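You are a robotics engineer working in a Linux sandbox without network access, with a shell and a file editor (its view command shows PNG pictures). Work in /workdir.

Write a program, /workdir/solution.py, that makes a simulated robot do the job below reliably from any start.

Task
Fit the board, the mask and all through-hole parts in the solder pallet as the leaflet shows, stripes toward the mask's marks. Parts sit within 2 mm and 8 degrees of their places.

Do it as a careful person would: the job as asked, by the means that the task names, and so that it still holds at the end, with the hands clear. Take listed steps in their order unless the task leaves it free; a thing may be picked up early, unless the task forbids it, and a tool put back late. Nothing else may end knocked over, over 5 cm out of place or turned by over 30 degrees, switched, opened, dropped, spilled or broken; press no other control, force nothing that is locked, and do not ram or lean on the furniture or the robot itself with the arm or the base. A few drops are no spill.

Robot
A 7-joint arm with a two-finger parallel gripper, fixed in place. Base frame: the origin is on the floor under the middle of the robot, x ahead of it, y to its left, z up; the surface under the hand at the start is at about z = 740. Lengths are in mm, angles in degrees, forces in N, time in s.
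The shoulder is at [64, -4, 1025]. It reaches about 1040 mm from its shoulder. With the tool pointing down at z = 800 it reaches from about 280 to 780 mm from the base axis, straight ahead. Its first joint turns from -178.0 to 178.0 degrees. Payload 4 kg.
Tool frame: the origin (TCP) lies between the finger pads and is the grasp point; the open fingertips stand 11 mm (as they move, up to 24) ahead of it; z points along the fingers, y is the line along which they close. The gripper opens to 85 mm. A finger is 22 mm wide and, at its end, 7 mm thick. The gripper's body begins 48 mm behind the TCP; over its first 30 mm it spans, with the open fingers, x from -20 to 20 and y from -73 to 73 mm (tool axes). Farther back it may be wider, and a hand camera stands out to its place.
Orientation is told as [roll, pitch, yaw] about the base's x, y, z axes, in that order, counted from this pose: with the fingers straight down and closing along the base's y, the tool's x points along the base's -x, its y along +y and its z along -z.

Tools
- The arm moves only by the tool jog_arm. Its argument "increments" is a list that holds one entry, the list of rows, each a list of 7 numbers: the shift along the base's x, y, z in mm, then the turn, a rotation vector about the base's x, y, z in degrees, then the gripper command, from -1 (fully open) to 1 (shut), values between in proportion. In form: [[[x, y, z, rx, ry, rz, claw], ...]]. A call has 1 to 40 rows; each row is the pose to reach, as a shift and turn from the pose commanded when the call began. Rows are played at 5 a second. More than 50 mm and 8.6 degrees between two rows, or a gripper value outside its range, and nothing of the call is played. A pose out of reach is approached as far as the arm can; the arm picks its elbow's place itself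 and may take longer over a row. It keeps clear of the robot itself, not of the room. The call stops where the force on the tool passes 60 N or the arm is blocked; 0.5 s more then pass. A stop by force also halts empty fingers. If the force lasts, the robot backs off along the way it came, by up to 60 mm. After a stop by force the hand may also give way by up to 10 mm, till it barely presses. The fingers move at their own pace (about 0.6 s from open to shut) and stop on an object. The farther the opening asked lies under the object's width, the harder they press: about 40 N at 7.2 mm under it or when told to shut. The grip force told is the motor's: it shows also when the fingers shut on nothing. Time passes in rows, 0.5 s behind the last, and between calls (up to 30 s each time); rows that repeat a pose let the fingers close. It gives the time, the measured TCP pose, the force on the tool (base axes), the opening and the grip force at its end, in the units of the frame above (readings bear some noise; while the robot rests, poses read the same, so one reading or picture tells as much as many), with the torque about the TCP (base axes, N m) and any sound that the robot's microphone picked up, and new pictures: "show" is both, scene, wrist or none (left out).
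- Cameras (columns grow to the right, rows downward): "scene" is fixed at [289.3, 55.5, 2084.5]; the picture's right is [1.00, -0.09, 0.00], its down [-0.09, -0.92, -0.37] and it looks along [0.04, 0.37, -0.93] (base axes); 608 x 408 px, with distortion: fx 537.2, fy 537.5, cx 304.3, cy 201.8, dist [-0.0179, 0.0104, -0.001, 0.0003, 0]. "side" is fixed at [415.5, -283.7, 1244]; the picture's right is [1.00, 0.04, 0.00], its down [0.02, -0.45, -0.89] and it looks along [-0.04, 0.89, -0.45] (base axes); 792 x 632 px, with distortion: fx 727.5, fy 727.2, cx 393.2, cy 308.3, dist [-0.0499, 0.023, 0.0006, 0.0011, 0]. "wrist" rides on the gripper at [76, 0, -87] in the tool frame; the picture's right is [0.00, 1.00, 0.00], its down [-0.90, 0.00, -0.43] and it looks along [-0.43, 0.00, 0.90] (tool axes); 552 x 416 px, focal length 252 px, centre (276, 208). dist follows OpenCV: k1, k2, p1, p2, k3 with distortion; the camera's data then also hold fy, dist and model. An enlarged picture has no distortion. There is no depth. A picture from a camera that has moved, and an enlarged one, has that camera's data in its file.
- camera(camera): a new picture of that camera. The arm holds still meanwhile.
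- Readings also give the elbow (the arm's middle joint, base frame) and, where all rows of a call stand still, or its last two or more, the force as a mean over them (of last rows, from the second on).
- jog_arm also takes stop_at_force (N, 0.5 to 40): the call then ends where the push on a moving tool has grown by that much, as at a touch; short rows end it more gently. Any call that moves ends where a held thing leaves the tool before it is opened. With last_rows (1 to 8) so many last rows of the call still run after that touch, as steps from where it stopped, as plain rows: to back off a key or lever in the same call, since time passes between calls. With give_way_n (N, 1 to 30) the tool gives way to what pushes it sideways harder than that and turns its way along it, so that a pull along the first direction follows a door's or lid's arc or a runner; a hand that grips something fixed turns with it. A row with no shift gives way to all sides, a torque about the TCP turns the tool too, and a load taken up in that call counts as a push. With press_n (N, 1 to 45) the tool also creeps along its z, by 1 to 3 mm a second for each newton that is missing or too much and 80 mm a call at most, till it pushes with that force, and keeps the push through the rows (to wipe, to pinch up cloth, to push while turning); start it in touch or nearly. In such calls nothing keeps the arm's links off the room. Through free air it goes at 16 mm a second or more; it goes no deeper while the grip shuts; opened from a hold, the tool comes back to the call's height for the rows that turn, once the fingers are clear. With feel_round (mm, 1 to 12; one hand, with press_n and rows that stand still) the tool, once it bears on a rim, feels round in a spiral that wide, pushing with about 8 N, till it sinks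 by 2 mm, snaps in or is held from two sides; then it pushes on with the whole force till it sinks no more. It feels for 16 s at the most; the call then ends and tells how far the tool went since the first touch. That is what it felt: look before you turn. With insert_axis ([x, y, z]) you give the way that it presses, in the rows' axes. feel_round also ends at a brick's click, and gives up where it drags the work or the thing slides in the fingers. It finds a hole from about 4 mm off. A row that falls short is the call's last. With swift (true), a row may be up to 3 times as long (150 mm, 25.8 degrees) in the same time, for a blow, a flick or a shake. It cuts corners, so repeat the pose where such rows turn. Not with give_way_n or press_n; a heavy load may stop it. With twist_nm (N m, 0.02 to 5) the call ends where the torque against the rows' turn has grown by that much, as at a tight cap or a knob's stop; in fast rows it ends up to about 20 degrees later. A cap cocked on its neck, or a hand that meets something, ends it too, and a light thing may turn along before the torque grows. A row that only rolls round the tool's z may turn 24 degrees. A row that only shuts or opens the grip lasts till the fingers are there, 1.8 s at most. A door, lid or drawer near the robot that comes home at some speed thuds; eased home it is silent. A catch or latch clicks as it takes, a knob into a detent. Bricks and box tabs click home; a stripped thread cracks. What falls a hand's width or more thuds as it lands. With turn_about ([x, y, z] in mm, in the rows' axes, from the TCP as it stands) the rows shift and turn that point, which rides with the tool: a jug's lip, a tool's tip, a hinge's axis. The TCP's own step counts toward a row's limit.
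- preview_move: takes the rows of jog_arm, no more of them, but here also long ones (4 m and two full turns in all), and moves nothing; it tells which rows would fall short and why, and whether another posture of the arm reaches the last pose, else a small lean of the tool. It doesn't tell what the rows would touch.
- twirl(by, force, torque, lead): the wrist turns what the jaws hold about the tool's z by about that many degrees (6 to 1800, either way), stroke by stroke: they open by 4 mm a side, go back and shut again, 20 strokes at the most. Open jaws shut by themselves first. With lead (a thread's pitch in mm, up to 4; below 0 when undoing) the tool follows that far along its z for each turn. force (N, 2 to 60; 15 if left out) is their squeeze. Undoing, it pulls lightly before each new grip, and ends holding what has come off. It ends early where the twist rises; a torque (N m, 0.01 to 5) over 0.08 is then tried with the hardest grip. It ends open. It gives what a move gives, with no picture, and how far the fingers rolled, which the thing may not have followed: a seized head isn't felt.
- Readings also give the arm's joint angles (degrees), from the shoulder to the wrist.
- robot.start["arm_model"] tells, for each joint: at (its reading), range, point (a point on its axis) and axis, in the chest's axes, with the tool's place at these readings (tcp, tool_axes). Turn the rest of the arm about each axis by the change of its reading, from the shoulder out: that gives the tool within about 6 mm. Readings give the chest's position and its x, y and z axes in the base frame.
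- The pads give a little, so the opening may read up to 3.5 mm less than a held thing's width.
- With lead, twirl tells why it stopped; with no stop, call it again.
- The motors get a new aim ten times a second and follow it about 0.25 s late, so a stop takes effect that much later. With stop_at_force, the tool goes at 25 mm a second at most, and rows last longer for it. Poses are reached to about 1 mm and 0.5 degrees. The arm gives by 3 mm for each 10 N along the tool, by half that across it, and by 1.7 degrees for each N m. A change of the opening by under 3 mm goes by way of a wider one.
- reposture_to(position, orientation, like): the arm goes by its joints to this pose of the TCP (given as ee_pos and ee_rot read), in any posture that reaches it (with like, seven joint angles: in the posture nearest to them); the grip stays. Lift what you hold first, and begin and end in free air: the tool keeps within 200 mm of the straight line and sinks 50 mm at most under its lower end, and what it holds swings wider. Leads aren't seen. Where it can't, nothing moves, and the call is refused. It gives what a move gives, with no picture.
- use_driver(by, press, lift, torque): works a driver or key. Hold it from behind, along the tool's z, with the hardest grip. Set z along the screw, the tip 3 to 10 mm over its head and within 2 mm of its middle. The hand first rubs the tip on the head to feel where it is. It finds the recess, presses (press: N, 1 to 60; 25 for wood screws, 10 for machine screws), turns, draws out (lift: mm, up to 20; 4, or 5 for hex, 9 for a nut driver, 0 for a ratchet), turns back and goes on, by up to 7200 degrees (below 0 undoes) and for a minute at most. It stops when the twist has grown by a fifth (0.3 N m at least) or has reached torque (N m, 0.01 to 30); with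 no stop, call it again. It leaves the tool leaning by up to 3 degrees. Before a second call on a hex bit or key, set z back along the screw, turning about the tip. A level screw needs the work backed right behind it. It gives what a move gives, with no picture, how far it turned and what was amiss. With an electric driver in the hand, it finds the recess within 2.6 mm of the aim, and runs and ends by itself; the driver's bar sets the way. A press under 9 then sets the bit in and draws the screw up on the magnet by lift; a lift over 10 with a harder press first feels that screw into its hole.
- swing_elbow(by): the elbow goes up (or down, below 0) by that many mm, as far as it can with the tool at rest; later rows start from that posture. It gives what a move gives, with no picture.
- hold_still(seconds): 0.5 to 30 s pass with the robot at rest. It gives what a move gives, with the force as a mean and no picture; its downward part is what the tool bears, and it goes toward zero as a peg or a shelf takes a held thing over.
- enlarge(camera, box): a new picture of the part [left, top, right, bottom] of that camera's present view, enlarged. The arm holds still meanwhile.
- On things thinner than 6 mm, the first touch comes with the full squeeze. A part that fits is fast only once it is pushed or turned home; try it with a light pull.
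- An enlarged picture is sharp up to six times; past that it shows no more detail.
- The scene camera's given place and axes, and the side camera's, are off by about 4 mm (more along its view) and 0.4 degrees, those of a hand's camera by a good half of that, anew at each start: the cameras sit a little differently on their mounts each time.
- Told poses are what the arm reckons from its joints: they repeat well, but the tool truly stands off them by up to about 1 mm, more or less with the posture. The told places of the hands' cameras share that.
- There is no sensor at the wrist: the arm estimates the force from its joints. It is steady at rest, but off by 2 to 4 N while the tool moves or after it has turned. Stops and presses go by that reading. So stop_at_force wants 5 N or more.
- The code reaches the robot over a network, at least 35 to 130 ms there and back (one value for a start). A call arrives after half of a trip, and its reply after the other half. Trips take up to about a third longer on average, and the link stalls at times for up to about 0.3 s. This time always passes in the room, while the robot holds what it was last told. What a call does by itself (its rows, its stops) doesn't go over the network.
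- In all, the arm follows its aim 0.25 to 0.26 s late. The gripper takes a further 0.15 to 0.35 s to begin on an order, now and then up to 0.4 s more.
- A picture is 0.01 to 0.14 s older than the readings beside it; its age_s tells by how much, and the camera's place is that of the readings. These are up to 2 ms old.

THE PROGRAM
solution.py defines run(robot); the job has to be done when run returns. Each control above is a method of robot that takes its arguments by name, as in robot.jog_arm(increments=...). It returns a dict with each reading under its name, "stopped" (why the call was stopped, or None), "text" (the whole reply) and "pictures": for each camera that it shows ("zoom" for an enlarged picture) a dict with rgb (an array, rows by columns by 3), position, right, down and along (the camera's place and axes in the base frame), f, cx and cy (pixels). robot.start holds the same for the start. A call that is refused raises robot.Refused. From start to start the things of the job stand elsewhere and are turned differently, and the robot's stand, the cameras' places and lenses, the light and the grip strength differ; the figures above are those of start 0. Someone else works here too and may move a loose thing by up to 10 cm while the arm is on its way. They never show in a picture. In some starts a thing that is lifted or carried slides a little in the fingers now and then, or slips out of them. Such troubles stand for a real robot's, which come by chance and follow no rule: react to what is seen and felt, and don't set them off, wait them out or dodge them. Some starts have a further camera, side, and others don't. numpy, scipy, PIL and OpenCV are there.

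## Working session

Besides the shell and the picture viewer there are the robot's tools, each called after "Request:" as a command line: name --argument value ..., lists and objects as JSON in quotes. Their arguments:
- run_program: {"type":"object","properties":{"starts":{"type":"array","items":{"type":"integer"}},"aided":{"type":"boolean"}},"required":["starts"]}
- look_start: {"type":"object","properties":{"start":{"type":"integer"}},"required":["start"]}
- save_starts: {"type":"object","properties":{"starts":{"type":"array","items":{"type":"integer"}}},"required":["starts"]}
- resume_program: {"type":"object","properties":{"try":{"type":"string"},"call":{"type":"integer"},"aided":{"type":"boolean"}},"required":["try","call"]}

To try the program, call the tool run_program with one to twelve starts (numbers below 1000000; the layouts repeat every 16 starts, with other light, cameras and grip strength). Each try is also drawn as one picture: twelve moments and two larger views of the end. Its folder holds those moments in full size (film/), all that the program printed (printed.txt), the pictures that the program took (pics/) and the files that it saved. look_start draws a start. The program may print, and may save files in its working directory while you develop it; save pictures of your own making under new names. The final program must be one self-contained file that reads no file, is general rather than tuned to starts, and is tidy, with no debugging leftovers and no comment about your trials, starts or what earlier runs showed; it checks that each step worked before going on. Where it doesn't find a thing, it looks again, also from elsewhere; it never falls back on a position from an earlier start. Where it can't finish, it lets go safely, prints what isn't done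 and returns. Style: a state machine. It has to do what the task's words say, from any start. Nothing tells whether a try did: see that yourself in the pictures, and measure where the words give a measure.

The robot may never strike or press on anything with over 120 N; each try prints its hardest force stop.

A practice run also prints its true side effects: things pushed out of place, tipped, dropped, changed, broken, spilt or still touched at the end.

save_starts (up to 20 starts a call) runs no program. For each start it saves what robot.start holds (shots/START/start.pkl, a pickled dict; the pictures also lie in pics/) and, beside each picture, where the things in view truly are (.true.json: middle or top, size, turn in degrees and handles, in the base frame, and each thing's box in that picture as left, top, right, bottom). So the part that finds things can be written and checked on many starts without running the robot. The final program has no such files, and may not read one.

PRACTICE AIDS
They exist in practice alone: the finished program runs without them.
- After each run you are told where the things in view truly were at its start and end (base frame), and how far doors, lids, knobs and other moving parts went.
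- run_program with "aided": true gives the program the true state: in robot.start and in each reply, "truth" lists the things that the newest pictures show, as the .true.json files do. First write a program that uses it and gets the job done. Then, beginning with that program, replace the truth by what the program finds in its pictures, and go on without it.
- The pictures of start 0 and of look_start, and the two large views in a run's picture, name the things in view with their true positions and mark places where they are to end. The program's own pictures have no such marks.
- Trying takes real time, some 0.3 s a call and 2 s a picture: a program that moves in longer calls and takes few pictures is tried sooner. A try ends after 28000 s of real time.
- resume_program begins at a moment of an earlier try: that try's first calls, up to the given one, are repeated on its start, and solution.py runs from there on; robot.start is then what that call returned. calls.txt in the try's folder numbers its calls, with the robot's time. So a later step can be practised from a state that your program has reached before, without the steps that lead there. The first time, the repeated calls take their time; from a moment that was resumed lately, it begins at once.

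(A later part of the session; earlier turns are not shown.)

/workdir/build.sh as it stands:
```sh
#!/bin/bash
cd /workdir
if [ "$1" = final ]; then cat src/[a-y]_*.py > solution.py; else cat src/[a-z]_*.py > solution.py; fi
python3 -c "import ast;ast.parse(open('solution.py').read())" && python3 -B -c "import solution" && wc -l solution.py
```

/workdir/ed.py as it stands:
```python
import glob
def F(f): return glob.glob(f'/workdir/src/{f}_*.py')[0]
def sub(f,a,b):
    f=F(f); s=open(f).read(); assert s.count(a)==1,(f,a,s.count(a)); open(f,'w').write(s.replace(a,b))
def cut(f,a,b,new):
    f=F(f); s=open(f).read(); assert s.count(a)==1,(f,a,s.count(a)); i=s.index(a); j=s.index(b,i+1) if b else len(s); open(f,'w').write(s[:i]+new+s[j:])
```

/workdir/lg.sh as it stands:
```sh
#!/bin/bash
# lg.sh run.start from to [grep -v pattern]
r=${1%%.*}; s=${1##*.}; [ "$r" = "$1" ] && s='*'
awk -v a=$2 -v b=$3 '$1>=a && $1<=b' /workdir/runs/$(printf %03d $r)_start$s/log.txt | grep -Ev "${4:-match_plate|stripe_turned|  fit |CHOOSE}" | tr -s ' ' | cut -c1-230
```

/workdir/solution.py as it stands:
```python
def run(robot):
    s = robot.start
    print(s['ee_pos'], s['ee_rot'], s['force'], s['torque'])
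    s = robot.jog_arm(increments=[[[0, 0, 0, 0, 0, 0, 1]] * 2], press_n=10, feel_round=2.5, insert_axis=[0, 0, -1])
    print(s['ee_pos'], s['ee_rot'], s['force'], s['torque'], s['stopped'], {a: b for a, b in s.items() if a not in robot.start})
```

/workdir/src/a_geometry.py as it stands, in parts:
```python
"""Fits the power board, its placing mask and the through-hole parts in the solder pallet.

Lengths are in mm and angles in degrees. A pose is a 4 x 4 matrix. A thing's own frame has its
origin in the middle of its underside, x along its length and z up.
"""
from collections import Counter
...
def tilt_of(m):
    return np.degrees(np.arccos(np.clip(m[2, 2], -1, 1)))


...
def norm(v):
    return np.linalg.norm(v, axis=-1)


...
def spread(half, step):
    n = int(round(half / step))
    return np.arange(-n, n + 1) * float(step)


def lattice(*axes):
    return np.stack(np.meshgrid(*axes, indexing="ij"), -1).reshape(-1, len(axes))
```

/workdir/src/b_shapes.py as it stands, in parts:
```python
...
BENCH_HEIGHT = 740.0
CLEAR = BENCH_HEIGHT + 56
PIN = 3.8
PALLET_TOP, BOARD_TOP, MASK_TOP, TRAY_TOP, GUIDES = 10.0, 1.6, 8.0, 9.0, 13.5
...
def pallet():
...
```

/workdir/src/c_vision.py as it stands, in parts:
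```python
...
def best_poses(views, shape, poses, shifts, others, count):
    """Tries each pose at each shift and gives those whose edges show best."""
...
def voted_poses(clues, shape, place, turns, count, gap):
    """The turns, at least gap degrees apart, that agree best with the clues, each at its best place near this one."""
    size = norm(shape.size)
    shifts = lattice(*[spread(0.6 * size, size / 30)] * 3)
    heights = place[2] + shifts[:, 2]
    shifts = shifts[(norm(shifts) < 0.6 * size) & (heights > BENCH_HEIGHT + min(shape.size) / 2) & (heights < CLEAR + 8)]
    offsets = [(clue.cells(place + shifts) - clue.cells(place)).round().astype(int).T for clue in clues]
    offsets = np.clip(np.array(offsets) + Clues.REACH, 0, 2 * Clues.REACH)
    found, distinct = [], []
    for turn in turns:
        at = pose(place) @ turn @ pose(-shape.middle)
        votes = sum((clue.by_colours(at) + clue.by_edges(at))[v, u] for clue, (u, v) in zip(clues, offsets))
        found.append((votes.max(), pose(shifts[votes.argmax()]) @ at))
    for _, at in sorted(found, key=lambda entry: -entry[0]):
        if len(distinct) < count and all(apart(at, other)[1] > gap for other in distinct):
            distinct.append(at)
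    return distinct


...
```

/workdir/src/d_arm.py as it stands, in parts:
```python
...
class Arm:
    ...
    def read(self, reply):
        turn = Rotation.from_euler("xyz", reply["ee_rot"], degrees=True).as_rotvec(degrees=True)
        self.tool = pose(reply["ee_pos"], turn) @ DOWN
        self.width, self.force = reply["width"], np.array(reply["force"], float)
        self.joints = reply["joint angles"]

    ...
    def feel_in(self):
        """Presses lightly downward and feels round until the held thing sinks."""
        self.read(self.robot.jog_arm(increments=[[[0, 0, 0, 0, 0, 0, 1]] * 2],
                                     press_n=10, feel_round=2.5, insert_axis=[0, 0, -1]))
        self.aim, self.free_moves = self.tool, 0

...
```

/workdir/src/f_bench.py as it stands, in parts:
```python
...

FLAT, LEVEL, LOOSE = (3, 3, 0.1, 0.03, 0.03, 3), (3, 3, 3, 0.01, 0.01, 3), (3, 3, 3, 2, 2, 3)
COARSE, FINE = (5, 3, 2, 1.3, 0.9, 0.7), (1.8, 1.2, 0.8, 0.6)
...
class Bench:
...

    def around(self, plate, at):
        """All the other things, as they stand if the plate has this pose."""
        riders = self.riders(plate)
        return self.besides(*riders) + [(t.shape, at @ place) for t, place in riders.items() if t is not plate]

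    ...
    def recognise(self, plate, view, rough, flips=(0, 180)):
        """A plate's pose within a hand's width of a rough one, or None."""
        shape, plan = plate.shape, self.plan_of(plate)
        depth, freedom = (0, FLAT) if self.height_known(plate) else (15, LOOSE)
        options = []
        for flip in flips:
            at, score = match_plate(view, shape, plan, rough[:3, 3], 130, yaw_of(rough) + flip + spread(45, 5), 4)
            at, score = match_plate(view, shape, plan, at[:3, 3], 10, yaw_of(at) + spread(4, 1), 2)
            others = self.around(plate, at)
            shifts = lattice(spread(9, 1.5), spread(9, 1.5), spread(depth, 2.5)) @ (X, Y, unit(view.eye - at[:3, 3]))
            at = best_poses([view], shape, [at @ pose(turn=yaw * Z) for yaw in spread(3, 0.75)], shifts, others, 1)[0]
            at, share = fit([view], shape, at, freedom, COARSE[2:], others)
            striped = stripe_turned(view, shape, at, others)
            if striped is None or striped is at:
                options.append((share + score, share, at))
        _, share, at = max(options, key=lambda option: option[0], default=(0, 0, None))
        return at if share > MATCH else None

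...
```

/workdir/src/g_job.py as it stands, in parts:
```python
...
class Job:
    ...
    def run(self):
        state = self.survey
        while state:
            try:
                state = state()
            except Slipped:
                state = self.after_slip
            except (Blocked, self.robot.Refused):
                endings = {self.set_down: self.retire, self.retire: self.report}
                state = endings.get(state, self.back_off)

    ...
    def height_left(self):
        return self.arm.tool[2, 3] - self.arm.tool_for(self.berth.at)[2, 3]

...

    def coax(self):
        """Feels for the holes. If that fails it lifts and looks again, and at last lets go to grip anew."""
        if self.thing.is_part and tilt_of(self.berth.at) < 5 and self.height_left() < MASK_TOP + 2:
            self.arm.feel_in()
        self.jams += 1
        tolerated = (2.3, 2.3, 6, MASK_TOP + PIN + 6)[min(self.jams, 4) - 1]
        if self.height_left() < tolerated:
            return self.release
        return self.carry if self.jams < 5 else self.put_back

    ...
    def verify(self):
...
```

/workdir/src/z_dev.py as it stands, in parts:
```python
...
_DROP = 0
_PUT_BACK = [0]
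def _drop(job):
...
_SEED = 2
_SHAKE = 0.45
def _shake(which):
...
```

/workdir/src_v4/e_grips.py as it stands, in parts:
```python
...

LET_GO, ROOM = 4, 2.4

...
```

Request:
resume_program --try "021_start170" --call 106 --aided true

```text
start 170: the program ran to its end; ended at 219 s after 1 calls; force stops 0; side effects: psu mask is still touched; picture: runs/022_start170/film.png
truly, at the start (base frame, mm): black solder pallet middle [295.0, 595.0, 751.0], turned -45.0 degrees; green power board middle [42.0, 719.0, 754.0], turned -48.0 degrees; beige placing mask middle [170.0, 863.0, 754.0], turned -45.0 degrees; blue transformer middle [466.0, 424.0, 762.0], turned -28.0 degrees; large black capacitor middle [440.0, 376.0, 765.0], turned -28.0 degrees; large black capacitor middle [488.0, 351.0, 765.0], turned -28.0 degrees; large black capacitor middle [536.0, 326.0, 765.0], turned -28.0 degrees; purple capacitor middle [572.0, 368.0, 761.0], turned -28.0 degrees; purple capacitor middle [609.0, 348.0, 761.0], turned -28.0 degrees; upright ring choke middle [526.0, 392.0, 764.0], turned -28.0 degrees; yellow film capacitor middle [582.0, 301.0, 758.0], turned -28.0 degrees; yellow film capacitor middle [562.0, 264.0, 758.0], turned -28.0 degrees; black power relay middle [421.0, 339.0, 758.0], turned -28.0 degrees; black power relay middle [468.0, 314.0, 758.0], turned -28.0 degrees; black power relay middle [516.0, 289.0, 758.0], turned -28.0 degrees; grey screw terminal middle [402.0, 304.0, 757.0], turned -28.0 degrees
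truly, at the end (base frame, mm): black solder pallet middle [295.0, 595.0, 751.0], turned -45.0 degrees; green power board middle [295.0, 595.0, 764.0], turned -45.0 degrees; beige placing mask middle [295.0, 595.0, 766.0], turned -45.0 degrees; blue transformer middle [466.0, 424.0, 762.0], turned -28.0 degrees; large black capacitor middle [440.0, 376.0, 765.0], turned -28.0 degrees; large black capacitor middle [488.0, 351.0, 765.0], turned -28.0 degrees; large black capacitor middle [536.0, 326.0, 765.0], turned -28.0 degrees; purple capacitor middle [572.0, 368.0, 761.0], turned -28.0 degrees; purple capacitor middle [609.0, 348.0, 761.0], turned -28.0 degrees; upright ring choke middle [526.0, 392.0, 764.0], turned -28.0 degrees; yellow film capacitor middle [582.0, 301.0, 758.0], turned -28.0 degrees; yellow film capacitor middle [562.0, 264.0, 758.0], turned -28.0 degrees; black power relay middle [421.0, 339.0, 758.0], turned -28.0 degrees; black power relay middle [468.0, 314.0, 758.0], turned -28.0 degrees; black power relay middle [516.0, 289.0, 758.0], turned -28.0 degrees; grey screw terminal middle [402.0, 304.0, 757.0], turned -28.0 degrees
[299.4, 582.8, 790.8] [0.1, 40.2, -135.3] [-2.6, -6.5, 9.2] [-0.04, -0.13, -0.14]
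[300.3, 582.6, 785.6] [0.1, 40.1, -134.2] [-1.8, -6.5, 5.6] [0.19, 0.17, -0.67] None {'the tool went since the first touch': [0.6, -0.1, -5.2]}
```

Request:
resume_program --try "021_start151" --call 64 --aided true

```text
start 151: the program ran to its end; ended at 143 s after 1 calls; force stops 0; side effects: psu board is still touched; picture: runs/023_start151/film.png
truly, at the start (base frame, mm): black solder pallet middle [339.0, 627.0, 751.0], turned -55.0 degrees; green power board middle [40.0, 732.0, 754.0], turned -36.0 degrees; beige placing mask middle [170.0, 863.0, 754.0], turned -45.0 degrees; blue transformer middle [554.0, 500.0, 762.0], turned -52.0 degrees; large black capacitor middle [511.0, 467.0, 765.0], turned -52.0 degrees; large black capacitor middle [544.0, 424.0, 765.0], turned -52.0 degrees; large black capacitor middle [577.0, 382.0, 765.0], turned -52.0 degrees; purple capacitor middle [627.0, 405.0, 761.0], turned -52.0 degrees; purple capacitor middle [652.0, 372.0, 761.0], turned -52.0 degrees; upright ring choke middle [595.0, 446.0, 764.0], turned -52.0 degrees; yellow film capacitor middle [608.0, 340.0, 758.0], turned -52.0 degrees; yellow film capacitor middle [575.0, 315.0, 758.0], turned -52.0 degrees; black power relay middle [478.0, 442.0, 758.0], turned -52.0 degrees; black power relay middle [510.0, 399.0, 758.0], turned -52.0 degrees; black power relay middle [543.0, 356.0, 758.0], turned -52.0 degrees; grey screw terminal middle [446.0, 417.0, 757.0], turned -52.0 degrees
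truly, at the end (base frame, mm): black solder pallet middle [339.0, 623.0, 751.0], turned -56.0 degrees; green power board middle [339.0, 623.0, 764.0], turned -56.0 degrees; beige placing mask middle [170.0, 863.0, 754.0], turned -45.0 degrees; blue transformer middle [554.0, 500.0, 762.0], turned -52.0 degrees; large black capacitor middle [511.0, 467.0, 765.0], turned -52.0 degrees; large black capacitor middle [544.0, 424.0, 765.0], turned -52.0 degrees; large black capacitor middle [577.0, 382.0, 765.0], turned -52.0 degrees; purple capacitor middle [627.0, 405.0, 761.0], turned -52.0 degrees; purple capacitor middle [652.0, 372.0, 761.0], turned -52.0 degrees; upright ring choke middle [595.0, 446.0, 764.0], turned -52.0 degrees; yellow film capacitor middle [608.0, 340.0, 758.0], turned -52.0 degrees; yellow film capacitor middle [575.0, 315.0, 758.0], turned -52.0 degrees; black power relay middle [478.0, 442.0, 758.0], turned -52.0 degrees; black power relay middle [510.0, 399.0, 758.0], turned -52.0 degrees; black power relay middle [543.0, 356.0, 758.0], turned -52.0 degrees; grey screw terminal middle [446.0, 417.0, 757.0], turned -52.0 degrees
[321.6, 654.1, 788.2] [-0.2, 20.1, -145.0] [0.8, -3.4, 9.7] [-0.01, 0.31, 0.72]
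[322.3, 650.6, 787.3] [0.0, 21.3, -146.2] [-2.6, 1.9, 6.3] [-0.57, -0.43, -0.09] None {'the tool went since the first touch': [0.6, -3.6, -1.1]}
```

Request:
resume_program --try "021_start113" --call 111 --aided true

```text
start 113: the program ran to its end; ended at 228 s after 1 calls; force stops 0; side effects: psu mask is still touched; picture: runs/024_start113/film.png
truly, at the start (base frame, mm): black solder pallet middle [357.0, 650.0, 751.0], turned -50.0 degrees; green power board middle [33.0, 735.0, 754.0], turned -43.0 degrees; beige placing mask middle [167.0, 874.0, 754.0], turned -40.0 degrees; blue transformer middle [572.0, 454.0, 762.0], turned -69.0 degrees; large black capacitor middle [521.0, 435.0, 765.0], turned -69.0 degrees; large black capacitor middle [541.0, 384.0, 765.0], turned -69.0 degrees; large black capacitor middle [560.0, 334.0, 765.0], turned -69.0 degrees; purple capacitor middle [615.0, 342.0, 761.0], turned -69.0 degrees; purple capacitor middle [630.0, 303.0, 761.0], turned -69.0 degrees; upright ring choke middle [596.0, 391.0, 764.0], turned -69.0 degrees; yellow film capacitor middle [579.0, 285.0, 758.0], turned -69.0 degrees; yellow film capacitor middle [540.0, 270.0, 758.0], turned -69.0 degrees; black power relay middle [482.0, 420.0, 758.0], turned -69.0 degrees; black power relay middle [501.0, 369.0, 758.0], turned -69.0 degrees; black power relay middle [521.0, 319.0, 758.0], turned -69.0 degrees; grey screw terminal middle [445.0, 405.0, 757.0], turned -69.0 degrees
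truly, at the end (base frame, mm): black solder pallet middle [357.0, 650.0, 751.0], turned -50.0 degrees; green power board middle [358.0, 650.0, 764.0], turned -50.0 degrees; beige placing mask middle [357.0, 650.0, 766.0], turned -50.0 degrees; blue transformer middle [572.0, 454.0, 762.0], turned -69.0 degrees; large black capacitor middle [521.0, 435.0, 765.0], turned -69.0 degrees; large black capacitor middle [541.0, 384.0, 765.0], turned -69.0 degrees; large black capacitor middle [560.0, 334.0, 765.0], turned -69.0 degrees; purple capacitor middle [615.0, 342.0, 761.0], turned -69.0 degrees; purple capacitor middle [630.0, 303.0, 761.0], turned -69.0 degrees; upright ring choke middle [596.0, 391.0, 764.0], turned -69.0 degrees; yellow film capacitor middle [579.0, 285.0, 758.0], turned -69.0 degrees; yellow film capacitor middle [540.0, 270.0, 758.0], turned -69.0 degrees; black power relay middle [482.0, 420.0, 758.0], turned -69.0 degrees; black power relay middle [501.0, 369.0, 758.0], turned -69.0 degrees; black power relay middle [521.0, 319.0, 758.0], turned -69.0 degrees; grey screw terminal middle [445.0, 405.0, 757.0], turned -69.0 degrees
[359.6, 636.0, 791.0] [0.2, 40.4, -139.6] [-2.5, -6.2, 8.3] [-0.11, 0.03, 0.0]
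[361.0, 636.5, 786.4] [-1.2, 39.3, -139.1] [-1.6, -2.1, 0.3] [-0.13, -0.06, 0.13] stopped in row 2: it sank and bears again, or is held from two sides; the commanded pose is now the measured one {'the tool went since the first touch': [1.3, 0.4, -4.5], 'stopped in row 2': 'it sank and bears again, or is held from two sides; the commanded pose is now the measured one'}
```

```bash
cd /workdir && ./lg.sh 21.151 55 71 "stripe_turned|CHOOSE|fit pallet|!!" | grep -v "^ 67 fit" | cut -c1-190
```

```text
 55 jog 13 [ -0.4 0.2 -50.3 0. -0. -0. 0. ] 14 -> [14.7, 753.5, 772.1] [-0.1, 19.7, -126.9] F [0.5, 2.8, 1.3] w 42.4 j7 -39 t 109.9 
 56 fit board = ([ 39.33 732.69 740.18] [ -0.01 0.04 -36.69], 1.00) d [ 0.13 -0.15 0. ] [-0.01 0.03 0.03] 
 56 fit board = ([ 39.33 732.69 740.18] [ -0.01 0.04 -36.69], 1.00) d [-0.11 0.17 0. ] [-0.01 0.03 0.03] 
 56 confirm board = True 
 57 jog 4 [ 0. 0. 0. -0. 0. 0. 1.] -> [15.0, 753.6, 772.3] [-0.4, 20.1, -127.0] F [0.5, 1.6, 1.1] w 30.0 j7 -39 t 111.9 
 57 == CARRY 0 board t 111.9
 58 jog 5 [ 0. 0. 8. -0. 0. 0. 1.] -> [14.7, 753.3, 780.3] [-0.4, 20.0, -127.0] F [-0.1, 2.1, -2.4] w 30.0 j7 -38 t 113.5 
 59 jog 22 [ 254.4 -137.1 47.7 0.1 -0.1 -18.1 1. ] -> [269.0, 615.9, 828.4] [-0.1, 20.1, -144.6] F [1.1, 1.2, -0.2] w 30.0 j7 -28 t 118.5 
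 59 == ALIGN 0 board t 118.5
 60 fit board = ([286.09 588.85 797.16] [ 0.15 0.19 -54.42], 0.97) d [ 0. 0.47 -3.09] [0.16 0.1 0.14] 
 60 fit board = ([286.09 588.85 797.15] [ 0.15 0.19 -54.42], 0.97) d [ 0. 0.47 -1.1 ] [0.16 0.09 0.14] 
 60 fit board = ([286.09 588.85 797.14] [ 0.16 0.18 -54.42], 0.97) d [-0. 0.48 0.89] [0.17 0.09 0.14] 
 60 fit board = ([286.46 588.79 796.02] [ 0.06 -0.26 -54.52], 0.99) d [0.26 0.74 1.78] [ 0.07 -0.36 0.04] 
 60 fit board = ([285.12 588.92 792.86] [ 0.06 0.57 -54.55], 0.41) d [-0.61 -0.28 0.61] [0.08 0.48 0.01] 
 60 fit board = ([285.62 588.87 791.48] [ -0.15 0.11 -54.61], 0.23) d [-0.29 0.1 1.23] [-0.14 0.01 -0.04] 
 60 fit board = ([285.48 588.84 789.89] [ -0.04 0.08 -54.67], 0.18) d [-0.35 -0.04 1.65] [-0.03 -0.01 -0.11] 
 60 fit board = ([285.71 588.12 785.48] [ 0.14 0.12 -54.43], 0.25) d [ 0.38 -0.26 -0.76] [0.15 0.03 0.14] 
 60 in_hand board = [286.46 588.79 796.43] [ 0.06 -0.26 -54.52] slid [0.66 0.17 0.24] [-0.32 0.07 -0.16] 
 61 track_pallet = True 
 61 choose_berth = Berth 0.00 [338.4 626.35 749.58] [ 0. 0. -54.81] 
 61 == INSERT 0 board t 118.5
 62 jog 8 [52.2 37.3 -0.1 0.2 0.2 -0.1 1. ] -> [321.5, 653.5, 828.4] [-0.4, 20.2, -144.8] F [0.2, 0.6, -1.3] w 30.0 j7 -26 t 121.1 
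 63 jog 9 [ -0.1 -0. -31.5 -0. 0. -0. 1. ] 14 -> [321.1, 653.5, 796.2] [-0.2, 20.1, -145.0] F [0.2, -0.5, -1.3] w 30.0 j7 -25 t 123.5 
 64 jog 11 [ 0. 0. -17. 0. 0. -0. 1.] 18 -> [321.7, 654.2, 788.3] [-0.2, 20.1, -145.0] F [0.8, -3.4, 9.7] w 30.0 j7 -26 t 126.3 
 64 height_left = 6.61 
 64 == COAX 0 board t 126.3
 64 height_left = 6.61 
 64 == CARRY 0 board t 126.3
 65 jog 5 [ 0. 0. 8. -0. -0. 0. 1.] -> [321.5, 654.1, 788.4] [-0.2, 20.3, -145.1] F [1.0, -1.1, 1.7] w 30.0 j7 -26 t 128.1 
 66 jog 10 [-53.5 -38. 39.7 -0. 0.3 0.2 1. ] -> [267.8, 615.6, 826.9] [-0.6, 19.6, -145.2] F [0.4, 0.4, -0.2] w 30.0 j7 -28 t 130.7 
 66 == ALIGN 0 board t 130.7
 67 in_hand board = [283.9 587.79 788.7 ] [ -0.7 0.29 -55.06] slid [-2.83 0.16 5.34] [ 0.04 -0.26 0.13] 0.6s
 68 track_pallet = True 
 68 choose_berth = Berth 0.00 [338.39 626.12 749.55] [ 0. 0. -54.95] 
 68 == INSERT 0 board t 130.7
 69 jog 8 [54. 38.2 7.2 0.2 -0.7 0.1 1. ] -> [321.6, 653.8, 834.4] [-0.3, 20.6, -144.5] F [-0.4, 0.9, 0.5] w 30.0 j7 -26 t 133.9 
 70 jog 9 [ 0.1 -0. -31.6 -0.1 0.1 -0.2 1. ] 14 -> [321.4, 653.9, 802.6] [-0.2, 20.5, -145.0] F [-0.3, 1.3, -3.0] w 30.0 j7 -26 t 136.3 
 71 jog 11 [ 0. 0. -17. 0. -0. 0. 1.] 18 -> [321.6, 654.0, 788.2] [-0.3, 20.6, -144.9] F [1.3, -1.3, 5.0] w 30.0 j7 -26 t 139.1 
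 71 height_left = 0.58 
 71 == RELEASE 0 board t 139.1
```

```bash
cd /workdir && python3 - <<'EOF'
from ed import *
cut('g','''    def coax(self):''','''        self.jams += 1''','''    def coax(self):
        """Feels for the holes. If that fails it lifts and looks again, and at last lets go to grip anew.

        A plate is looked at before it is felt in: if it only slid in the fingers, it would drag the pallet.
        """
        may_feel = (self.thing.is_part or self.jams > 0) and self.berth.plate and tilt_of(self.berth.at) < 5
        if may_feel and self.height_left() < MASK_TOP + 2:
            self.arm.feel_in()
''')
p=F('f'); t=open(p).read(); t=t.replace('self.around(','self.surroundings(').replace('def around(','def surroundings('); open(p,'w').write(t)
sub('g',"and self.berth.plate and tilt_of(self.berth.at) < 5","and self.berth.plate is not None")
sub('g','''            except (Blocked, self.robot.Refused):''','''            except (Blocked, self.robot.Refused, ValueError):  # a ValueError: nothing measurable in a picture''')
sub('z','_PUT_BACK = [0]','_PUT_BACK = []')
sub('z','_SHAKE = 0.45','_SHAKE = 0')
EOF
./build.sh final; awk 'length>120{print FILENAME":"FNR": "$0}' src/[a-y]_*.py
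python3 - <<'EOF'
import ast,re,collections
s=open('/workdir/solution.py').read(); t=ast.parse(s)
cnt=collections.Counter(re.findall(r'[A-Za-z_]\w*',s))
for n in ast.walk(t):
    if isinstance(n,(ast.FunctionDef,ast.ClassDef)) and cnt[n.name]<2: print('unused def',n.name)
    if isinstance(n,ast.FunctionDef):
        st={x.id for x in ast.walk(n) if isinstance(x,ast.Name) and isinstance(x.ctx,ast.Store)}|{a.arg for a in n.args.args}
        ld={x.id for x in ast.walk(n) if isinstance(x,ast.Name) and isinstance(x.ctx,ast.Load)}
        if st-ld-{'_'}: print(n.name,st-ld-{'_'})
    if isinstance(n,ast.Attribute) and isinstance(n.ctx,ast.Store) and not any(isinstance(x,ast.Attribute) and x.attr==n.attr and isinstance(x.ctx,ast.Load) for x in ast.walk(t)): print('attr',n.attr)
for n in t.body:
    if isinstance(n,ast.Assign):
        for x in ast.walk(n.targets[0]):
            if isinstance(x,ast.Name) and cnt[x.id]<2: print('unused const',x.id)
EOF
grep -n -i "start [0-9]\|trial\|debug\|earlier\|print(" solution.py
```

```text
1974 solution.py
src/c_vision.py:396:     shifts = shifts[(norm(shifts) < 0.6 * size) & (heights > BENCH_HEIGHT + min(shape.size) / 2) & (heights < CLEAR + 8)]
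src/f_bench.py:301:         starts = [thing.at] + best_poses([view], shape, [thing.at], lattice(spread(6, 0.4), spread(6, 0.4), [0]), others, 1)
1970:        print("Not fitted: " + ", ".join(undone) if undone else "All is fitted.")
```

```bash
cd /workdir && python3 - <<'EOF'
from ed import *
sub('c','''    heights = place[2] + shifts[:, 2]
    shifts = shifts[(norm(shifts) < 0.6 * size) & (heights > BENCH_HEIGHT + min(shape.size) / 2) & (heights < CLEAR + 8)]
''','''    heights, lowest = place[2] + shifts[:, 2], BENCH_HEIGHT + min(shape.size) / 2
    shifts = shifts[(norm(shifts) < 0.6 * size) & (heights > lowest) & (heights < CLEAR + 8)]
''')
sub('f','''        starts = [thing.at] + best_poses([view], shape, [thing.at], lattice(spread(6, 0.4), spread(6, 0.4), [0]), others, 1)
''','''        shifts = lattice(spread(6, 0.4), spread(6, 0.4), [0])
        starts = [thing.at] + best_poses([view], shape, [thing.at], shifts, others, 1)
''')
sub('f','''FLAT, LEVEL, LOOSE =''','''# For fit: how free a pose is to change, how far off edges are sought in each round, and the share that must match.
FLAT, LEVEL, LOOSE =''')
sub('e','''LET_GO, ROOM = 4, 2.4''','''LET_GO = 4  # by how much the fingers open to let go
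ROOM = 2.4  # a gap between the hand and other things that is ample''')
sub('b','''CLEAR = BENCH_HEIGHT + 56
PIN = 3.8''','''CLEAR = BENCH_HEIGHT + 56  # over this height nothing of the job is in the way
PIN = 3.8  # the length of the parts' pins''')
sub('a','''"""Fits the power board, its placing mask and the through-hole parts in the solder pallet.
''','''"""Fits the power board, its placing mask and the through-hole parts in the solder pallet.

Things are found by fitting models of their edges and colours to the pictures. The state machine
at the end (Job) takes each thing through approach, grasp, carry, align, insert, release and verify.
''')
EOF
./build.sh final; rm -rf src_v5; cp -r src src_v5; cp solution.py final_v5.py
```

```text
1980 solution.py
```

Request:
run_program --starts '[3200,4817,6402,8003,9604,11205,12806,14407,16008,17609]'

```text
start 3200: the program ran to its end; ended at 573 s after 368 calls; force stops 0; side effects: none; picture: runs/025_start3200/film.png
truly, at the start (base frame, mm): black solder pallet middle [341.0, 608.0, 751.0], turned -47.0 degrees; green power board middle [36.0, 730.0, 754.0], turned -49.0 degrees; beige placing mask middle [178.0, 859.0, 754.0], turned -47.0 degrees; blue transformer middle [533.0, 482.0, 762.0], turned -35.0 degrees; large black capacitor middle [502.0, 438.0, 765.0], turned -35.0 degrees; large black capacitor middle [546.0, 407.0, 765.0], turned -35.0 degrees; large black capacitor middle [590.0, 376.0, 765.0], turned -35.0 degrees; purple capacitor middle [631.0, 414.0, 761.0], turned -35.0 degrees; purple capacitor middle [666.0, 390.0, 761.0], turned -35.0 degrees; upright ring choke middle [588.0, 443.0, 764.0], turned -35.0 degrees; yellow film capacitor middle [633.0,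 347.0, 758.0], turned -35.0 degrees; yellow film capacitor middle [609.0, 312.0, 758.0], turned -35.0 degrees; black power relay middle [478.0, 404.0, 758.0], turned -35.0 degrees; black power relay middle [522.0, 373.0, 758.0], turned -35.0 degrees; black power relay middle [566.0, 342.0, 758.0], turned -35.0 degrees; grey screw terminal middle [455.0, 371.0, 757.0], turned -35.0 degrees
truly, at the end (base frame, mm): black solder pallet middle [341.0, 608.0, 751.0], turned -47.0 degrees; green power board middle [341.0, 608.0, 764.0], turned -47.0 degrees; beige placing mask middle [341.0, 608.0, 766.0], turned -47.0 degrees; blue transformer middle [322.0, 698.0, 765.0], turned -47.0 degrees; large black capacitor middle [361.0, 657.0, 768.0], turned -47.0 degrees; large black capacitor middle [392.0, 624.0, 768.0], turned -47.0 degrees; large black capacitor middle [424.0, 590.0, 768.0], turned -47.0 degrees; purple capacitor middle [384.0, 574.0, 764.0], turned -47.0 degrees; purple capacitor middle [407.0, 550.0, 764.0], turned -46.0 degrees; upright ring choke middle [292.0, 672.0, 767.0], turned -47.0 degrees; yellow film capacitor middle [265.0, 652.0, 761.0], turned -47.0 degrees; yellow film capacitor middle [294.0, 622.0, 761.0], turned -47.0 degrees; black power relay middle [323.0, 591.0, 761.0], turned -47.0 degrees; black power relay middle [381.0, 530.0, 761.0], turned -47.0 degrees; black power relay middle [352.0, 561.0, 761.0], turned -47.0 degrees; grey screw terminal middle [269.0, 598.0, 760.0], turned -46.0 degrees
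All is fitted.

start 4817: the program ran to its end; ended at 615 s after 373 calls; force stops 0; side effects: none; picture: runs/025_start4817/film.png
truly, at the start (base frame, mm): black solder pallet middle [357.0, 650.0, 751.0], turned -50.0 degrees; green power board middle [33.0, 735.0, 754.0], turned -43.0 degrees; beige placing mask middle [167.0, 874.0, 754.0], turned -40.0 degrees; blue transformer middle [572.0, 454.0, 762.0], turned -69.0 degrees; large black capacitor middle [521.0, 435.0, 765.0], turned -69.0 degrees; large black capacitor middle [541.0, 384.0, 765.0], turned -69.0 degrees; large black capacitor middle [560.0, 334.0, 765.0], turned -69.0 degrees; purple capacitor middle [615.0, 342.0, 761.0], turned -69.0 degrees; purple capacitor middle [630.0, 303.0, 761.0], turned -69.0 degrees; upright ring choke middle [596.0, 391.0, 764.0], turned -69.0 degrees; yellow film capacitor middle [579.0, 285.0, 758.0], turned -69.0 degrees; yellow film capacitor middle [540.0, 270.0, 758.0], turned -69.0 degrees; black power relay middle [482.0, 420.0, 758.0], turned -69.0 degrees; black power relay middle [501.0, 369.0, 758.0], turned -69.0 degrees; black power relay middle [521.0, 319.0, 758.0], turned -69.0 degrees; grey screw terminal middle [445.0, 405.0, 757.0], turned -69.0 degrees
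truly, at the end (base frame, mm): black solder pallet middle [357.0, 650.0, 751.0], turned -50.0 degrees; green power board middle [357.0, 650.0, 764.0], turned -50.0 degrees; beige placing mask middle [357.0, 650.0, 766.0], turned -50.0 degrees; blue transformer middle [343.0, 741.0, 765.0], turned -50.0 degrees; large black capacitor middle [380.0, 698.0, 768.0], turned -49.0 degrees; large black capacitor middle [410.0, 663.0, 768.0], turned -49.0 degrees; large black capacitor middle [439.0, 628.0, 768.0], turned -49.0 degrees; purple capacitor middle [398.0, 614.0, 764.0], turned -50.0 degrees; purple capacitor middle [421.0, 588.0, 764.0], turned -49.0 degrees; upright ring choke middle [312.0, 717.0, 767.0], turned -50.0 degrees; yellow film capacitor middle [284.0, 699.0, 761.0], turned -50.0 degrees; yellow film capacitor middle [311.0, 666.0, 761.0], turned -50.0 degrees; black power relay middle [338.0, 634.0, 761.0], turned -50.0 degrees; black power relay middle [392.0, 570.0, 761.0], turned -50.0 degrees; black power relay middle [366.0, 602.0, 761.0], turned -50.0 degrees; grey screw terminal middle [285.0, 644.0, 760.0], turned -50.0 degrees
All is fitted.

start 6402: the program ran to its end; ended at 778 s after 438 calls; force stops 0; side effects: none; picture: runs/025_start6402/film.png
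truly, at the start (base frame, mm): black solder pallet middle [349.0, 633.0, 751.0], turned -34.0 degrees; green power board middle [38.0, 737.0, 754.0], turned -52.0 degrees; beige placing mask middle [175.0, 864.0, 754.0], turned -48.0 degrees; blue transformer middle [553.0, 512.0, 762.0], turned -49.0 degrees; large black capacitor middle [513.0, 476.0, 765.0], turned -49.0 degrees; large black capacitor middle [549.0, 436.0, 765.0], turned -49.0 degrees; large black capacitor middle [584.0, 395.0, 765.0], turned -49.0 degrees; purple capacitor middle [633.0, 422.0, 761.0], turned -49.0 degrees; purple capacitor middle [661.0, 391.0, 761.0], turned -49.0 degrees; upright ring choke middle [598.0, 461.0, 764.0], turned -49.0 degrees; yellow film capacitor middle [619.0, 356.0, 758.0], turned -49.0 degrees; yellow film capacitor middle [587.0, 329.0, 758.0], turned -49.0 degrees; black power relay middle [481.0, 449.0, 758.0], turned -49.0 degrees; black power relay middle [517.0, 408.0, 758.0], turned -49.0 degrees; black power relay middle [553.0, 368.0, 758.0], turned -49.0 degrees; grey screw terminal middle [451.0, 422.0, 757.0], turned -49.0 degrees
truly, at the end (base frame, mm): black solder pallet middle [349.0, 633.0, 751.0], turned -34.0 degrees; green power board middle [349.0, 633.0, 764.0], turned -34.0 degrees; beige placing mask middle [349.0, 633.0, 766.0], turned -34.0 degrees; blue transformer middle [312.0, 717.0, 765.0], turned -34.0 degrees; large black capacitor middle [358.0, 686.0, 768.0], turned -34.0 degrees; large black capacitor middle [396.0, 660.0, 768.0], turned -34.0 degrees; large black capacitor middle [434.0, 634.0, 768.0], turned -34.0 degrees; purple capacitor middle [398.0, 609.0, 764.0], turned -33.0 degrees; purple capacitor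 middle [426.0, 590.0, 764.0], turned -34.0 degrees; upright ring choke middle [287.0, 685.0, 767.0], turned -34.0 degrees; yellow film capacitor middle [265.0, 660.0, 761.0], turned -34.0 degrees; yellow film capacitor middle [301.0, 636.0, 761.0], turned -34.0 degrees; black power relay middle [335.0, 613.0, 761.0], turned -34.0 degrees; black power relay middle [405.0, 566.0, 761.0], turned -34.0 degrees; black power relay middle [370.0, 589.0, 761.0], turned -34.0 degrees; grey screw terminal middle [281.0, 608.0, 760.0], turned -34.0 degrees
All is fitted.

start 8003: the program ran to its end; ended at 553 s after 362 calls; force stops 0; side effects: none; picture: runs/025_start8003/film.png
truly, at the start (base frame, mm): black solder pallet middle [323.0, 596.0, 751.0], turned -42.0 degrees; green power board middle [29.0, 721.0, 754.0], turned -49.0 degrees; beige placing mask middle [168.0, 859.0, 754.0], turned -40.0 degrees; blue transformer middle [509.0, 466.0, 762.0], turned -36.0 degrees; large black capacitor middle [477.0, 422.0, 765.0], turned -36.0 degrees; large black capacitor middle [521.0, 391.0, 765.0], turned -36.0 degrees; large black capacitor middle [565.0, 359.0, 765.0], turned -36.0 degrees; purple capacitor middle [606.0, 396.0, 761.0], turned -36.0 degrees; purple capacitor middle [641.0, 372.0, 761.0], turned -36.0 degrees; upright ring choke middle [564.0, 427.0, 764.0], turned -36.0 degrees; yellow film capacitor middle [608.0, 329.0, 758.0], turned -36.0 degrees; yellow film capacitor middle [583.0, 295.0, 758.0], turned -36.0 degrees; black power relay middle [453.0, 388.0, 758.0], turned -36.0 degrees; black power relay middle [497.0, 357.0, 758.0], turned -36.0 degrees; black power relay middle [541.0, 325.0, 758.0], turned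 -36.0 degrees; grey screw terminal middle [430.0, 355.0, 757.0], turned -36.0 degrees
truly, at the end (base frame, mm): black solder pallet middle [323.0, 596.0, 751.0], turned -42.0 degrees; green power board middle [323.0, 596.0, 764.0], turned -42.0 degrees; beige placing mask middle [323.0, 596.0, 766.0], turned -42.0 degrees; blue transformer middle [298.0, 684.0, 765.0], turned -42.0 degrees; large black capacitor middle [339.0, 646.0, 768.0], turned -42.0 degrees; large black capacitor middle [373.0, 616.0, 768.0], turned -42.0 degrees; large black capacitor middle [408.0, 585.0, 768.0], turned -42.0 degrees; purple capacitor middle [369.0, 566.0, 764.0], turned -42.0 degrees; purple capacitor middle [394.0, 543.0, 764.0], turned -42.0 degrees; upright ring choke middle [269.0, 656.0, 767.0], turned -42.0 degrees; yellow film capacitor middle [244.0, 634.0, 761.0], turned -42.0 degrees; yellow film capacitor middle [275.0, 606.0, 761.0], turned -42.0 degrees; black power relay middle [306.0, 578.0, 761.0], turned -42.0 degrees; black power relay middle [369.0, 522.0, 761.0], turned -42.0 degrees; black power relay middle [338.0, 550.0, 761.0], turned -42.0 degrees; grey screw terminal middle [252.0, 581.0, 760.0], turned -42.0 degrees
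All is fitted.

start 9604: the program ran to its end; ended at 586 s after 366 calls; force stops 0; side effects: none; picture: runs/025_start9604/film.png
truly, at the start (base frame, mm): black solder pallet middle [296.0, 578.0, 751.0], turned -41.0 degrees; green power board middle [44.0, 738.0, 754.0], turned -31.0 degrees; beige placing mask middle [194.0, 859.0, 754.0], turned -45.0 degrees; blue transformer middle [498.0, 467.0, 762.0], turned -32.0 degrees; large black capacitor middle [470.0, 421.0, 765.0], turned -32.0 degrees; large black capacitor middle [516.0, 393.0, 765.0], turned -32.0 degrees; large black capacitor middle [562.0, 365.0, 765.0], turned -32.0 degrees; purple capacitor middle [600.0, 404.0, 761.0], turned -32.0 degrees; purple capacitor middle [636.0, 382.0, 761.0], turned -32.0 degrees; upright ring choke middle [556.0, 432.0, 764.0], turned -32.0 degrees; yellow film capacitor middle [606.0, 338.0, 758.0], turned -32.0 degrees; yellow film capacitor middle [584.0, 302.0, 758.0], turned -32.0 degrees; black power relay middle [448.0, 386.0, 758.0], turned -32.0 degrees; black power relay middle [494.0, 357.0, 758.0], turned -32.0 degrees; black power relay middle [540.0, 329.0, 758.0], turned -32.0 degrees; grey screw terminal middle [427.0, 352.0, 757.0], turned -32.0 degrees
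truly, at the end (base frame, mm): black solder pallet middle [296.0, 578.0, 751.0], turned -41.0 degrees; green power board middle [297.0, 578.0, 764.0], turned -41.0 degrees; beige placing mask middle [297.0, 578.0, 766.0], turned -41.0 degrees; blue transformer middle [270.0, 666.0, 765.0], turned -41.0 degrees; large black capacitor middle [312.0, 629.0, 768.0], turned -41.0 degrees; large black capacitor middle [346.0, 598.0, 768.0], turned -41.0 degrees; large black capacitor middle [381.0, 568.0, 768.0], turned -41.0 degrees; purple capacitor middle [343.0, 549.0, 764.0], turned -41.0 degrees; purple capacitor middle [368.0, 526.0, 764.0], turned -41.0 degrees; upright ring choke middle [242.0, 637.0, 767.0], turned -41.0 degrees; yellow film capacitor middle [217.0, 615.0, 761.0], turned -41.0 degrees; yellow film capacitor middle [248.0, 587.0, 761.0], turned -41.0 degrees; black power relay middle [280.0, 559.0, 761.0], turned -41.0 degrees; black power relay middle [343.0, 504.0, 761.0], turned -41.0 degrees; black power relay middle [312.0, 531.0, 761.0], turned -42.0 degrees; grey screw terminal middle [226.0, 561.0, 760.0], turned -41.0 degrees
All is fitted.

start 11205: the program ran to its end; ended at 1982 s after 889 calls; force stops 0; side effects: none; picture: runs/025_start11205/film.png
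truly, at the start (base frame, mm): black solder pallet middle [306.0, 584.0, 751.0], turned -45.0 degrees; green power board middle [42.0, 719.0, 754.0], turned -52.0 degrees; beige placing mask middle [160.0, 871.0, 754.0], turned -45.0 degrees; blue transformer middle [545.0, 499.0, 762.0], turned -24.0 degrees; large black capacitor middle [523.0, 449.0, 765.0], turned -24.0 degrees; large black capacitor middle [572.0, 427.0, 765.0], turned -24.0 degrees; large black capacitor middle [622.0, 405.0, 765.0], turned -24.0 degrees; purple capacitor middle [655.0, 449.0, 761.0], turned -24.0 degrees; purple capacitor middle [693.0, 432.0, 761.0], turned -24.0 degrees; upright ring choke middle [607.0, 471.0, 764.0], turned -24.0 degrees; yellow film capacitor middle [669.0, 384.0, 758.0], turned -24.0 degrees; yellow film capacitor middle [652.0, 345.0, 758.0], turned -24.0 degrees; black power relay middle [506.0, 411.0, 758.0], turned -24.0 degrees; black power relay middle [555.0, 389.0, 758.0], turned -24.0 degrees; black power relay middle [604.0, 367.0, 758.0], turned -24.0 degrees; grey screw terminal middle [489.0, 375.0, 757.0], turned -24.0 degrees
truly, at the end (base frame, mm): black solder pallet middle [306.0, 584.0, 751.0], turned -45.0 degrees; green power board middle [306.0, 584.0, 764.0], turned -45.0 degrees; beige placing mask middle [306.0, 584.0, 766.0], turned -45.0 degrees; blue transformer middle [285.0, 673.0, 765.0], turned -45.0 degrees; large black capacitor middle [325.0, 633.0, 768.0], turned -45.0 degrees; large black capacitor middle [357.0, 601.0, 768.0], turned -45.0 degrees; large black capacitor middle [390.0, 569.0, 768.0], turned -45.0 degrees; purple capacitor middle [350.0, 552.0, 764.0], turned -45.0 degrees; purple capacitor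 middle [374.0, 528.0, 764.0], turned -44.0 degrees; upright ring choke middle [255.0, 646.0, 767.0], turned -45.0 degrees; yellow film capacitor middle [229.0, 626.0, 761.0], turned -46.0 degrees; yellow film capacitor middle [259.0, 597.0, 761.0], turned -45.0 degrees; black power relay middle [288.0, 567.0, 761.0], turned -45.0 degrees; black power relay middle [318.0, 537.0, 761.0], turned -45.0 degrees; black power relay middle [60.0, 654.0, 753.0], turned -43.0 degrees; grey screw terminal middle [235.0, 572.0, 760.0], turned -45.0 degrees
Not fitted: relay

start 12806: the program ran to its end; ended at 971 s after 500 calls; force stops 0; side effects: none; picture: runs/025_start12806/film.png
truly, at the start (base frame, mm): black solder pallet middle [353.0, 620.0, 751.0], turned -43.0 degrees; green power board middle [27.0, 719.0, 754.0], turned -49.0 degrees; beige placing mask middle [189.0, 860.0, 754.0], turned -33.0 degrees; blue transformer middle [510.0, 452.0, 762.0], turned -58.0 degrees; large black capacitor middle [464.0, 424.0, 765.0], turned -58.0 degrees; large black capacitor middle [493.0, 378.0, 765.0], turned -58.0 degrees; large black capacitor middle [522.0, 332.0, 765.0], turned -58.0 degrees; purple capacitor middle [574.0, 351.0, 761.0], turned -58.0 degrees; purple capacitor middle [596.0, 315.0, 761.0], turned -58.0 degrees; upright ring choke middle [546.0, 395.0, 764.0], turned -58.0 degrees; yellow film capacitor middle [549.0, 288.0, 758.0], turned -58.0 degrees; yellow film capacitor middle [513.0, 266.0, 758.0], turned -58.0 degrees; black power relay middle [429.0, 401.0, 758.0], turned -58.0 degrees; black power relay middle [457.0, 356.0, 758.0], turned -58.0 degrees; black power relay middle [486.0, 310.0, 758.0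], turned -58.0 degrees; grey screw terminal middle [395.0, 380.0, 757.0], turned -58.0 degrees
truly, at the end (base frame, mm): black solder pallet middle [354.0, 620.0, 751.0], turned -43.0 degrees; green power board middle [354.0, 620.0, 764.0], turned -43.0 degrees; beige placing mask middle [354.0, 620.0, 766.0], turned -43.0 degrees; blue transformer middle [329.0, 709.0, 765.0], turned -43.0 degrees; large black capacitor middle [370.0, 670.0, 768.0], turned -43.0 degrees; large black capacitor middle [404.0, 639.0, 768.0], turned -43.0 degrees; large black capacitor middle [437.0, 608.0, 768.0], turned -43.0 degrees; purple capacitor middle [398.0, 589.0, 764.0], turned -43.0 degrees; purple capacitor middle [424.0, 566.0, 764.0], turned -43.0 degrees; upright ring choke middle [300.0, 680.0, 767.0], turned -43.0 degrees; yellow film capacitor middle [275.0, 659.0, 761.0], turned -43.0 degrees; yellow film capacitor middle [306.0, 630.0, 761.0], turned -43.0 degrees; black power relay middle [336.0, 602.0, 761.0], turned -43.0 degrees; black power relay middle [398.0, 545.0, 761.0], turned -43.0 degrees; black power relay middle [368.0, 574.0, 761.0], turned -43.0 degrees; grey screw terminal middle [282.0, 606.0, 760.0], turned -43.0 degrees
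All is fitted.

start 14407: the program ran to its end; ended at 571 s after 365 calls; force stops 0; side effects: none; picture: runs/025_start14407/film.png
truly, at the start (base frame, mm): black solder pallet middle [339.0, 627.0, 751.0], turned -55.0 degrees; green power board middle [40.0, 732.0, 754.0], turned -36.0 degrees; beige placing mask middle [170.0, 863.0, 754.0], turned -45.0 degrees; blue transformer middle [554.0, 500.0, 762.0], turned -52.0 degrees; large black capacitor middle [511.0, 467.0, 765.0], turned -52.0 degrees; large black capacitor middle [544.0, 424.0, 765.0], turned -52.0 degrees; large black capacitor middle [577.0, 382.0, 765.0], turned -52.0 degrees; purple capacitor middle [627.0, 405.0, 761.0], turned -52.0 degrees; purple capacitor middle [652.0, 372.0, 761.0], turned -52.0 degrees; upright ring choke middle [595.0, 446.0, 764.0], turned -52.0 degrees; yellow film capacitor middle [608.0, 340.0, 758.0], turned -52.0 degrees; yellow film capacitor middle [575.0, 315.0, 758.0], turned -52.0 degrees; black power relay middle [478.0, 442.0, 758.0], turned -52.0 degrees; black power relay middle [511.0, 399.0, 758.0], turned -52.0 degrees; black power relay middle [543.0, 356.0, 758.0], turned -52.0 degrees; grey screw terminal middle [446.0, 417.0, 757.0], turned -52.0 degrees
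truly, at the end (base frame, mm): black solder pallet middle [340.0, 627.0, 751.0], turned -55.0 degrees; green power board middle [340.0, 627.0, 764.0], turned -55.0 degrees; beige placing mask middle [340.0, 627.0, 766.0], turned -55.0 degrees; blue transformer middle [334.0, 719.0, 765.0], turned -55.0 degrees; large black capacitor middle [366.0, 673.0, 768.0], turned -55.0 degrees; large black capacitor middle [393.0, 635.0, 768.0], turned -55.0 degrees; large black capacitor middle [420.0, 598.0, 768.0], turned -54.0 degrees; purple capacitor middle [377.0, 588.0, 764.0], turned -54.0 degrees; purple capacitor middle [397.0, 560.0, 764.0], turned -55.0 degrees; upright ring choke middle [300.0, 697.0, 767.0], turned -55.0 degrees; yellow film capacitor middle [271.0, 682.0, 761.0], turned -55.0 degrees; yellow film capacitor middle [295.0, 647.0, 761.0], turned -55.0 degrees; black power relay middle [319.0, 613.0, 761.0], turned -55.0 degrees; black power relay middle [368.0, 545.0, 761.0], turned -55.0 degrees; black power relay middle [344.0, 578.0, 761.0], turned -55.0 degrees; grey screw terminal middle [267.0, 628.0, 760.0], turned -55.0 degrees
All is fitted.

start 16008: the program ran to its end; ended at 583 s after 361 calls; force stops 0; side effects: none; picture: runs/025_start16008/film.png
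truly, at the start (base frame, mm): black solder pallet middle [330.0, 612.0, 751.0], turned -39.0 degrees; green power board middle [38.0, 727.0, 754.0], turned -45.0 degrees; beige placing mask middle [154.0, 868.0, 754.0], turned -42.0 degrees; blue transformer middle [567.0, 517.0, 762.0], turned -49.0 degrees; large black capacitor middle [526.0, 482.0, 765.0], turned -49.0 degrees; large black capacitor middle [561.0, 441.0, 765.0], turned -49.0 degrees; large black capacitor middle [596.0, 400.0, 765.0], turned -49.0 degrees; purple capacitor middle [645.0, 426.0, 761.0], turned -49.0 degrees; purple capacitor middle [672.0, 394.0, 761.0], turned -49.0 degrees; upright ring choke middle [611.0, 465.0, 764.0], turned -49.0 degrees; yellow film capacitor middle [630.0, 360.0, 758.0], turned -49.0 degrees; yellow film capacitor middle [598.0, 333.0, 758.0], turned -49.0 degrees; black power relay middle [494.0, 454.0, 758.0], turned -49.0 degrees; black power relay middle [529.0, 413.0, 758.0], turned -49.0 degrees; black power relay middle [564.0, 372.0, 758.0], turned -49.0 degrees; grey screw terminal middle [464.0, 428.0, 757.0], turned -49.0 degrees
truly, at the end (base frame, mm): black solder pallet middle [330.0, 612.0, 751.0], turned -39.0 degrees; green power board middle [330.0, 612.0, 764.0], turned -39.0 degrees; beige placing mask middle [330.0, 612.0, 766.0], turned -39.0 degrees; blue transformer middle [301.0, 699.0, 765.0], turned -39.0 degrees; large black capacitor middle [344.0, 663.0, 768.0], turned -39.0 degrees; large black capacitor middle [379.0, 634.0, 768.0], turned -39.0 degrees; large black capacitor middle [415.0, 605.0, 768.0], turned -39.0 degrees; purple capacitor middle [377.0, 584.0, 764.0], turned -39.0 degrees; purple capacitor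 middle [403.0, 562.0, 764.0], turned -39.0 degrees; upright ring choke middle [273.0, 669.0, 767.0], turned -39.0 degrees; yellow film capacitor middle [249.0, 646.0, 761.0], turned -41.0 degrees; yellow film capacitor middle [282.0, 620.0, 761.0], turned -39.0 degrees; black power relay middle [314.0, 593.0, 761.0], turned -40.0 degrees; black power relay middle [379.0, 539.0, 761.0], turned -39.0 degrees; black power relay middle [347.0, 566.0, 761.0], turned -39.0 degrees; grey screw terminal middle [260.0, 593.0, 760.0], turned -39.0 degrees
All is fitted.

start 17609: the program ran to its end; ended at 591 s after 367 calls; force stops 0; side effects: none; picture: runs/025_start17609/film.png
truly, at the start (base frame, mm): black solder pallet middle [369.0, 636.0, 751.0], turned -49.0 degrees; green power board middle [49.0, 762.0, 754.0], turned -46.0 degrees; beige placing mask middle [192.0, 871.0, 754.0], turned -41.0 degrees; blue transformer middle [485.0, 466.0, 762.0], turned -41.0 degrees; large black capacitor middle [449.0, 425.0, 765.0], turned -41.0 degrees; large black capacitor middle [490.0, 389.0, 765.0], turned -41.0 degrees; large black capacitor middle [531.0, 354.0, 765.0], turned -41.0 degrees; purple capacitor middle [576.0, 387.0, 761.0], turned -41.0 degrees; purple capacitor middle [607.0, 359.0, 761.0], turned -41.0 degrees; upright ring choke middle [536.0, 421.0, 764.0], turned -41.0 degrees; yellow film capacitor middle [570.0, 320.0, 758.0], turned -41.0 degrees; yellow film capacitor middle [543.0, 288.0, 758.0], turned -41.0 degrees; black power relay middle [422.0, 393.0, 758.0], turned -41.0 degrees; black power relay middle [463.0, 358.0, 758.0], turned -41.0 degrees; black power relay middle [504.0, 322.0, 758.0],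 turned -41.0 degrees; grey screw terminal middle [396.0, 363.0, 757.0], turned -41.0 degrees
truly, at the end (base frame, mm): black solder pallet middle [369.0, 637.0, 751.0], turned -49.0 degrees; green power board middle [370.0, 637.0, 764.0], turned -49.0 degrees; beige placing mask middle [369.0, 637.0, 766.0], turned -49.0 degrees; blue transformer middle [355.0, 727.0, 765.0], turned -49.0 degrees; large black capacitor middle [391.0, 685.0, 768.0], turned -49.0 degrees; large black capacitor middle [421.0, 651.0, 768.0], turned -49.0 degrees; large black capacitor middle [452.0, 616.0, 768.0], turned -49.0 degrees; purple capacitor middle [411.0, 602.0, 764.0], turned -49.0 degrees; purple capacitor middle [434.0, 576.0, 764.0], turned -49.0 degrees; upright ring choke middle [323.0, 703.0, 767.0], turned -49.0 degrees; yellow film capacitor middle [296.0, 684.0, 761.0], turned -49.0 degrees; yellow film capacitor middle [323.0, 652.0, 761.0], turned -49.0 degrees; black power relay middle [351.0, 621.0, 761.0], turned -49.0 degrees; black power relay middle [406.0, 557.0, 761.0], turned -49.0 degrees; black power relay middle [378.0, 588.0, 761.0], turned -49.0 degrees; grey screw terminal middle [297.0, 630.0, 760.0], turned -49.0 degrees
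All is fitted.
```

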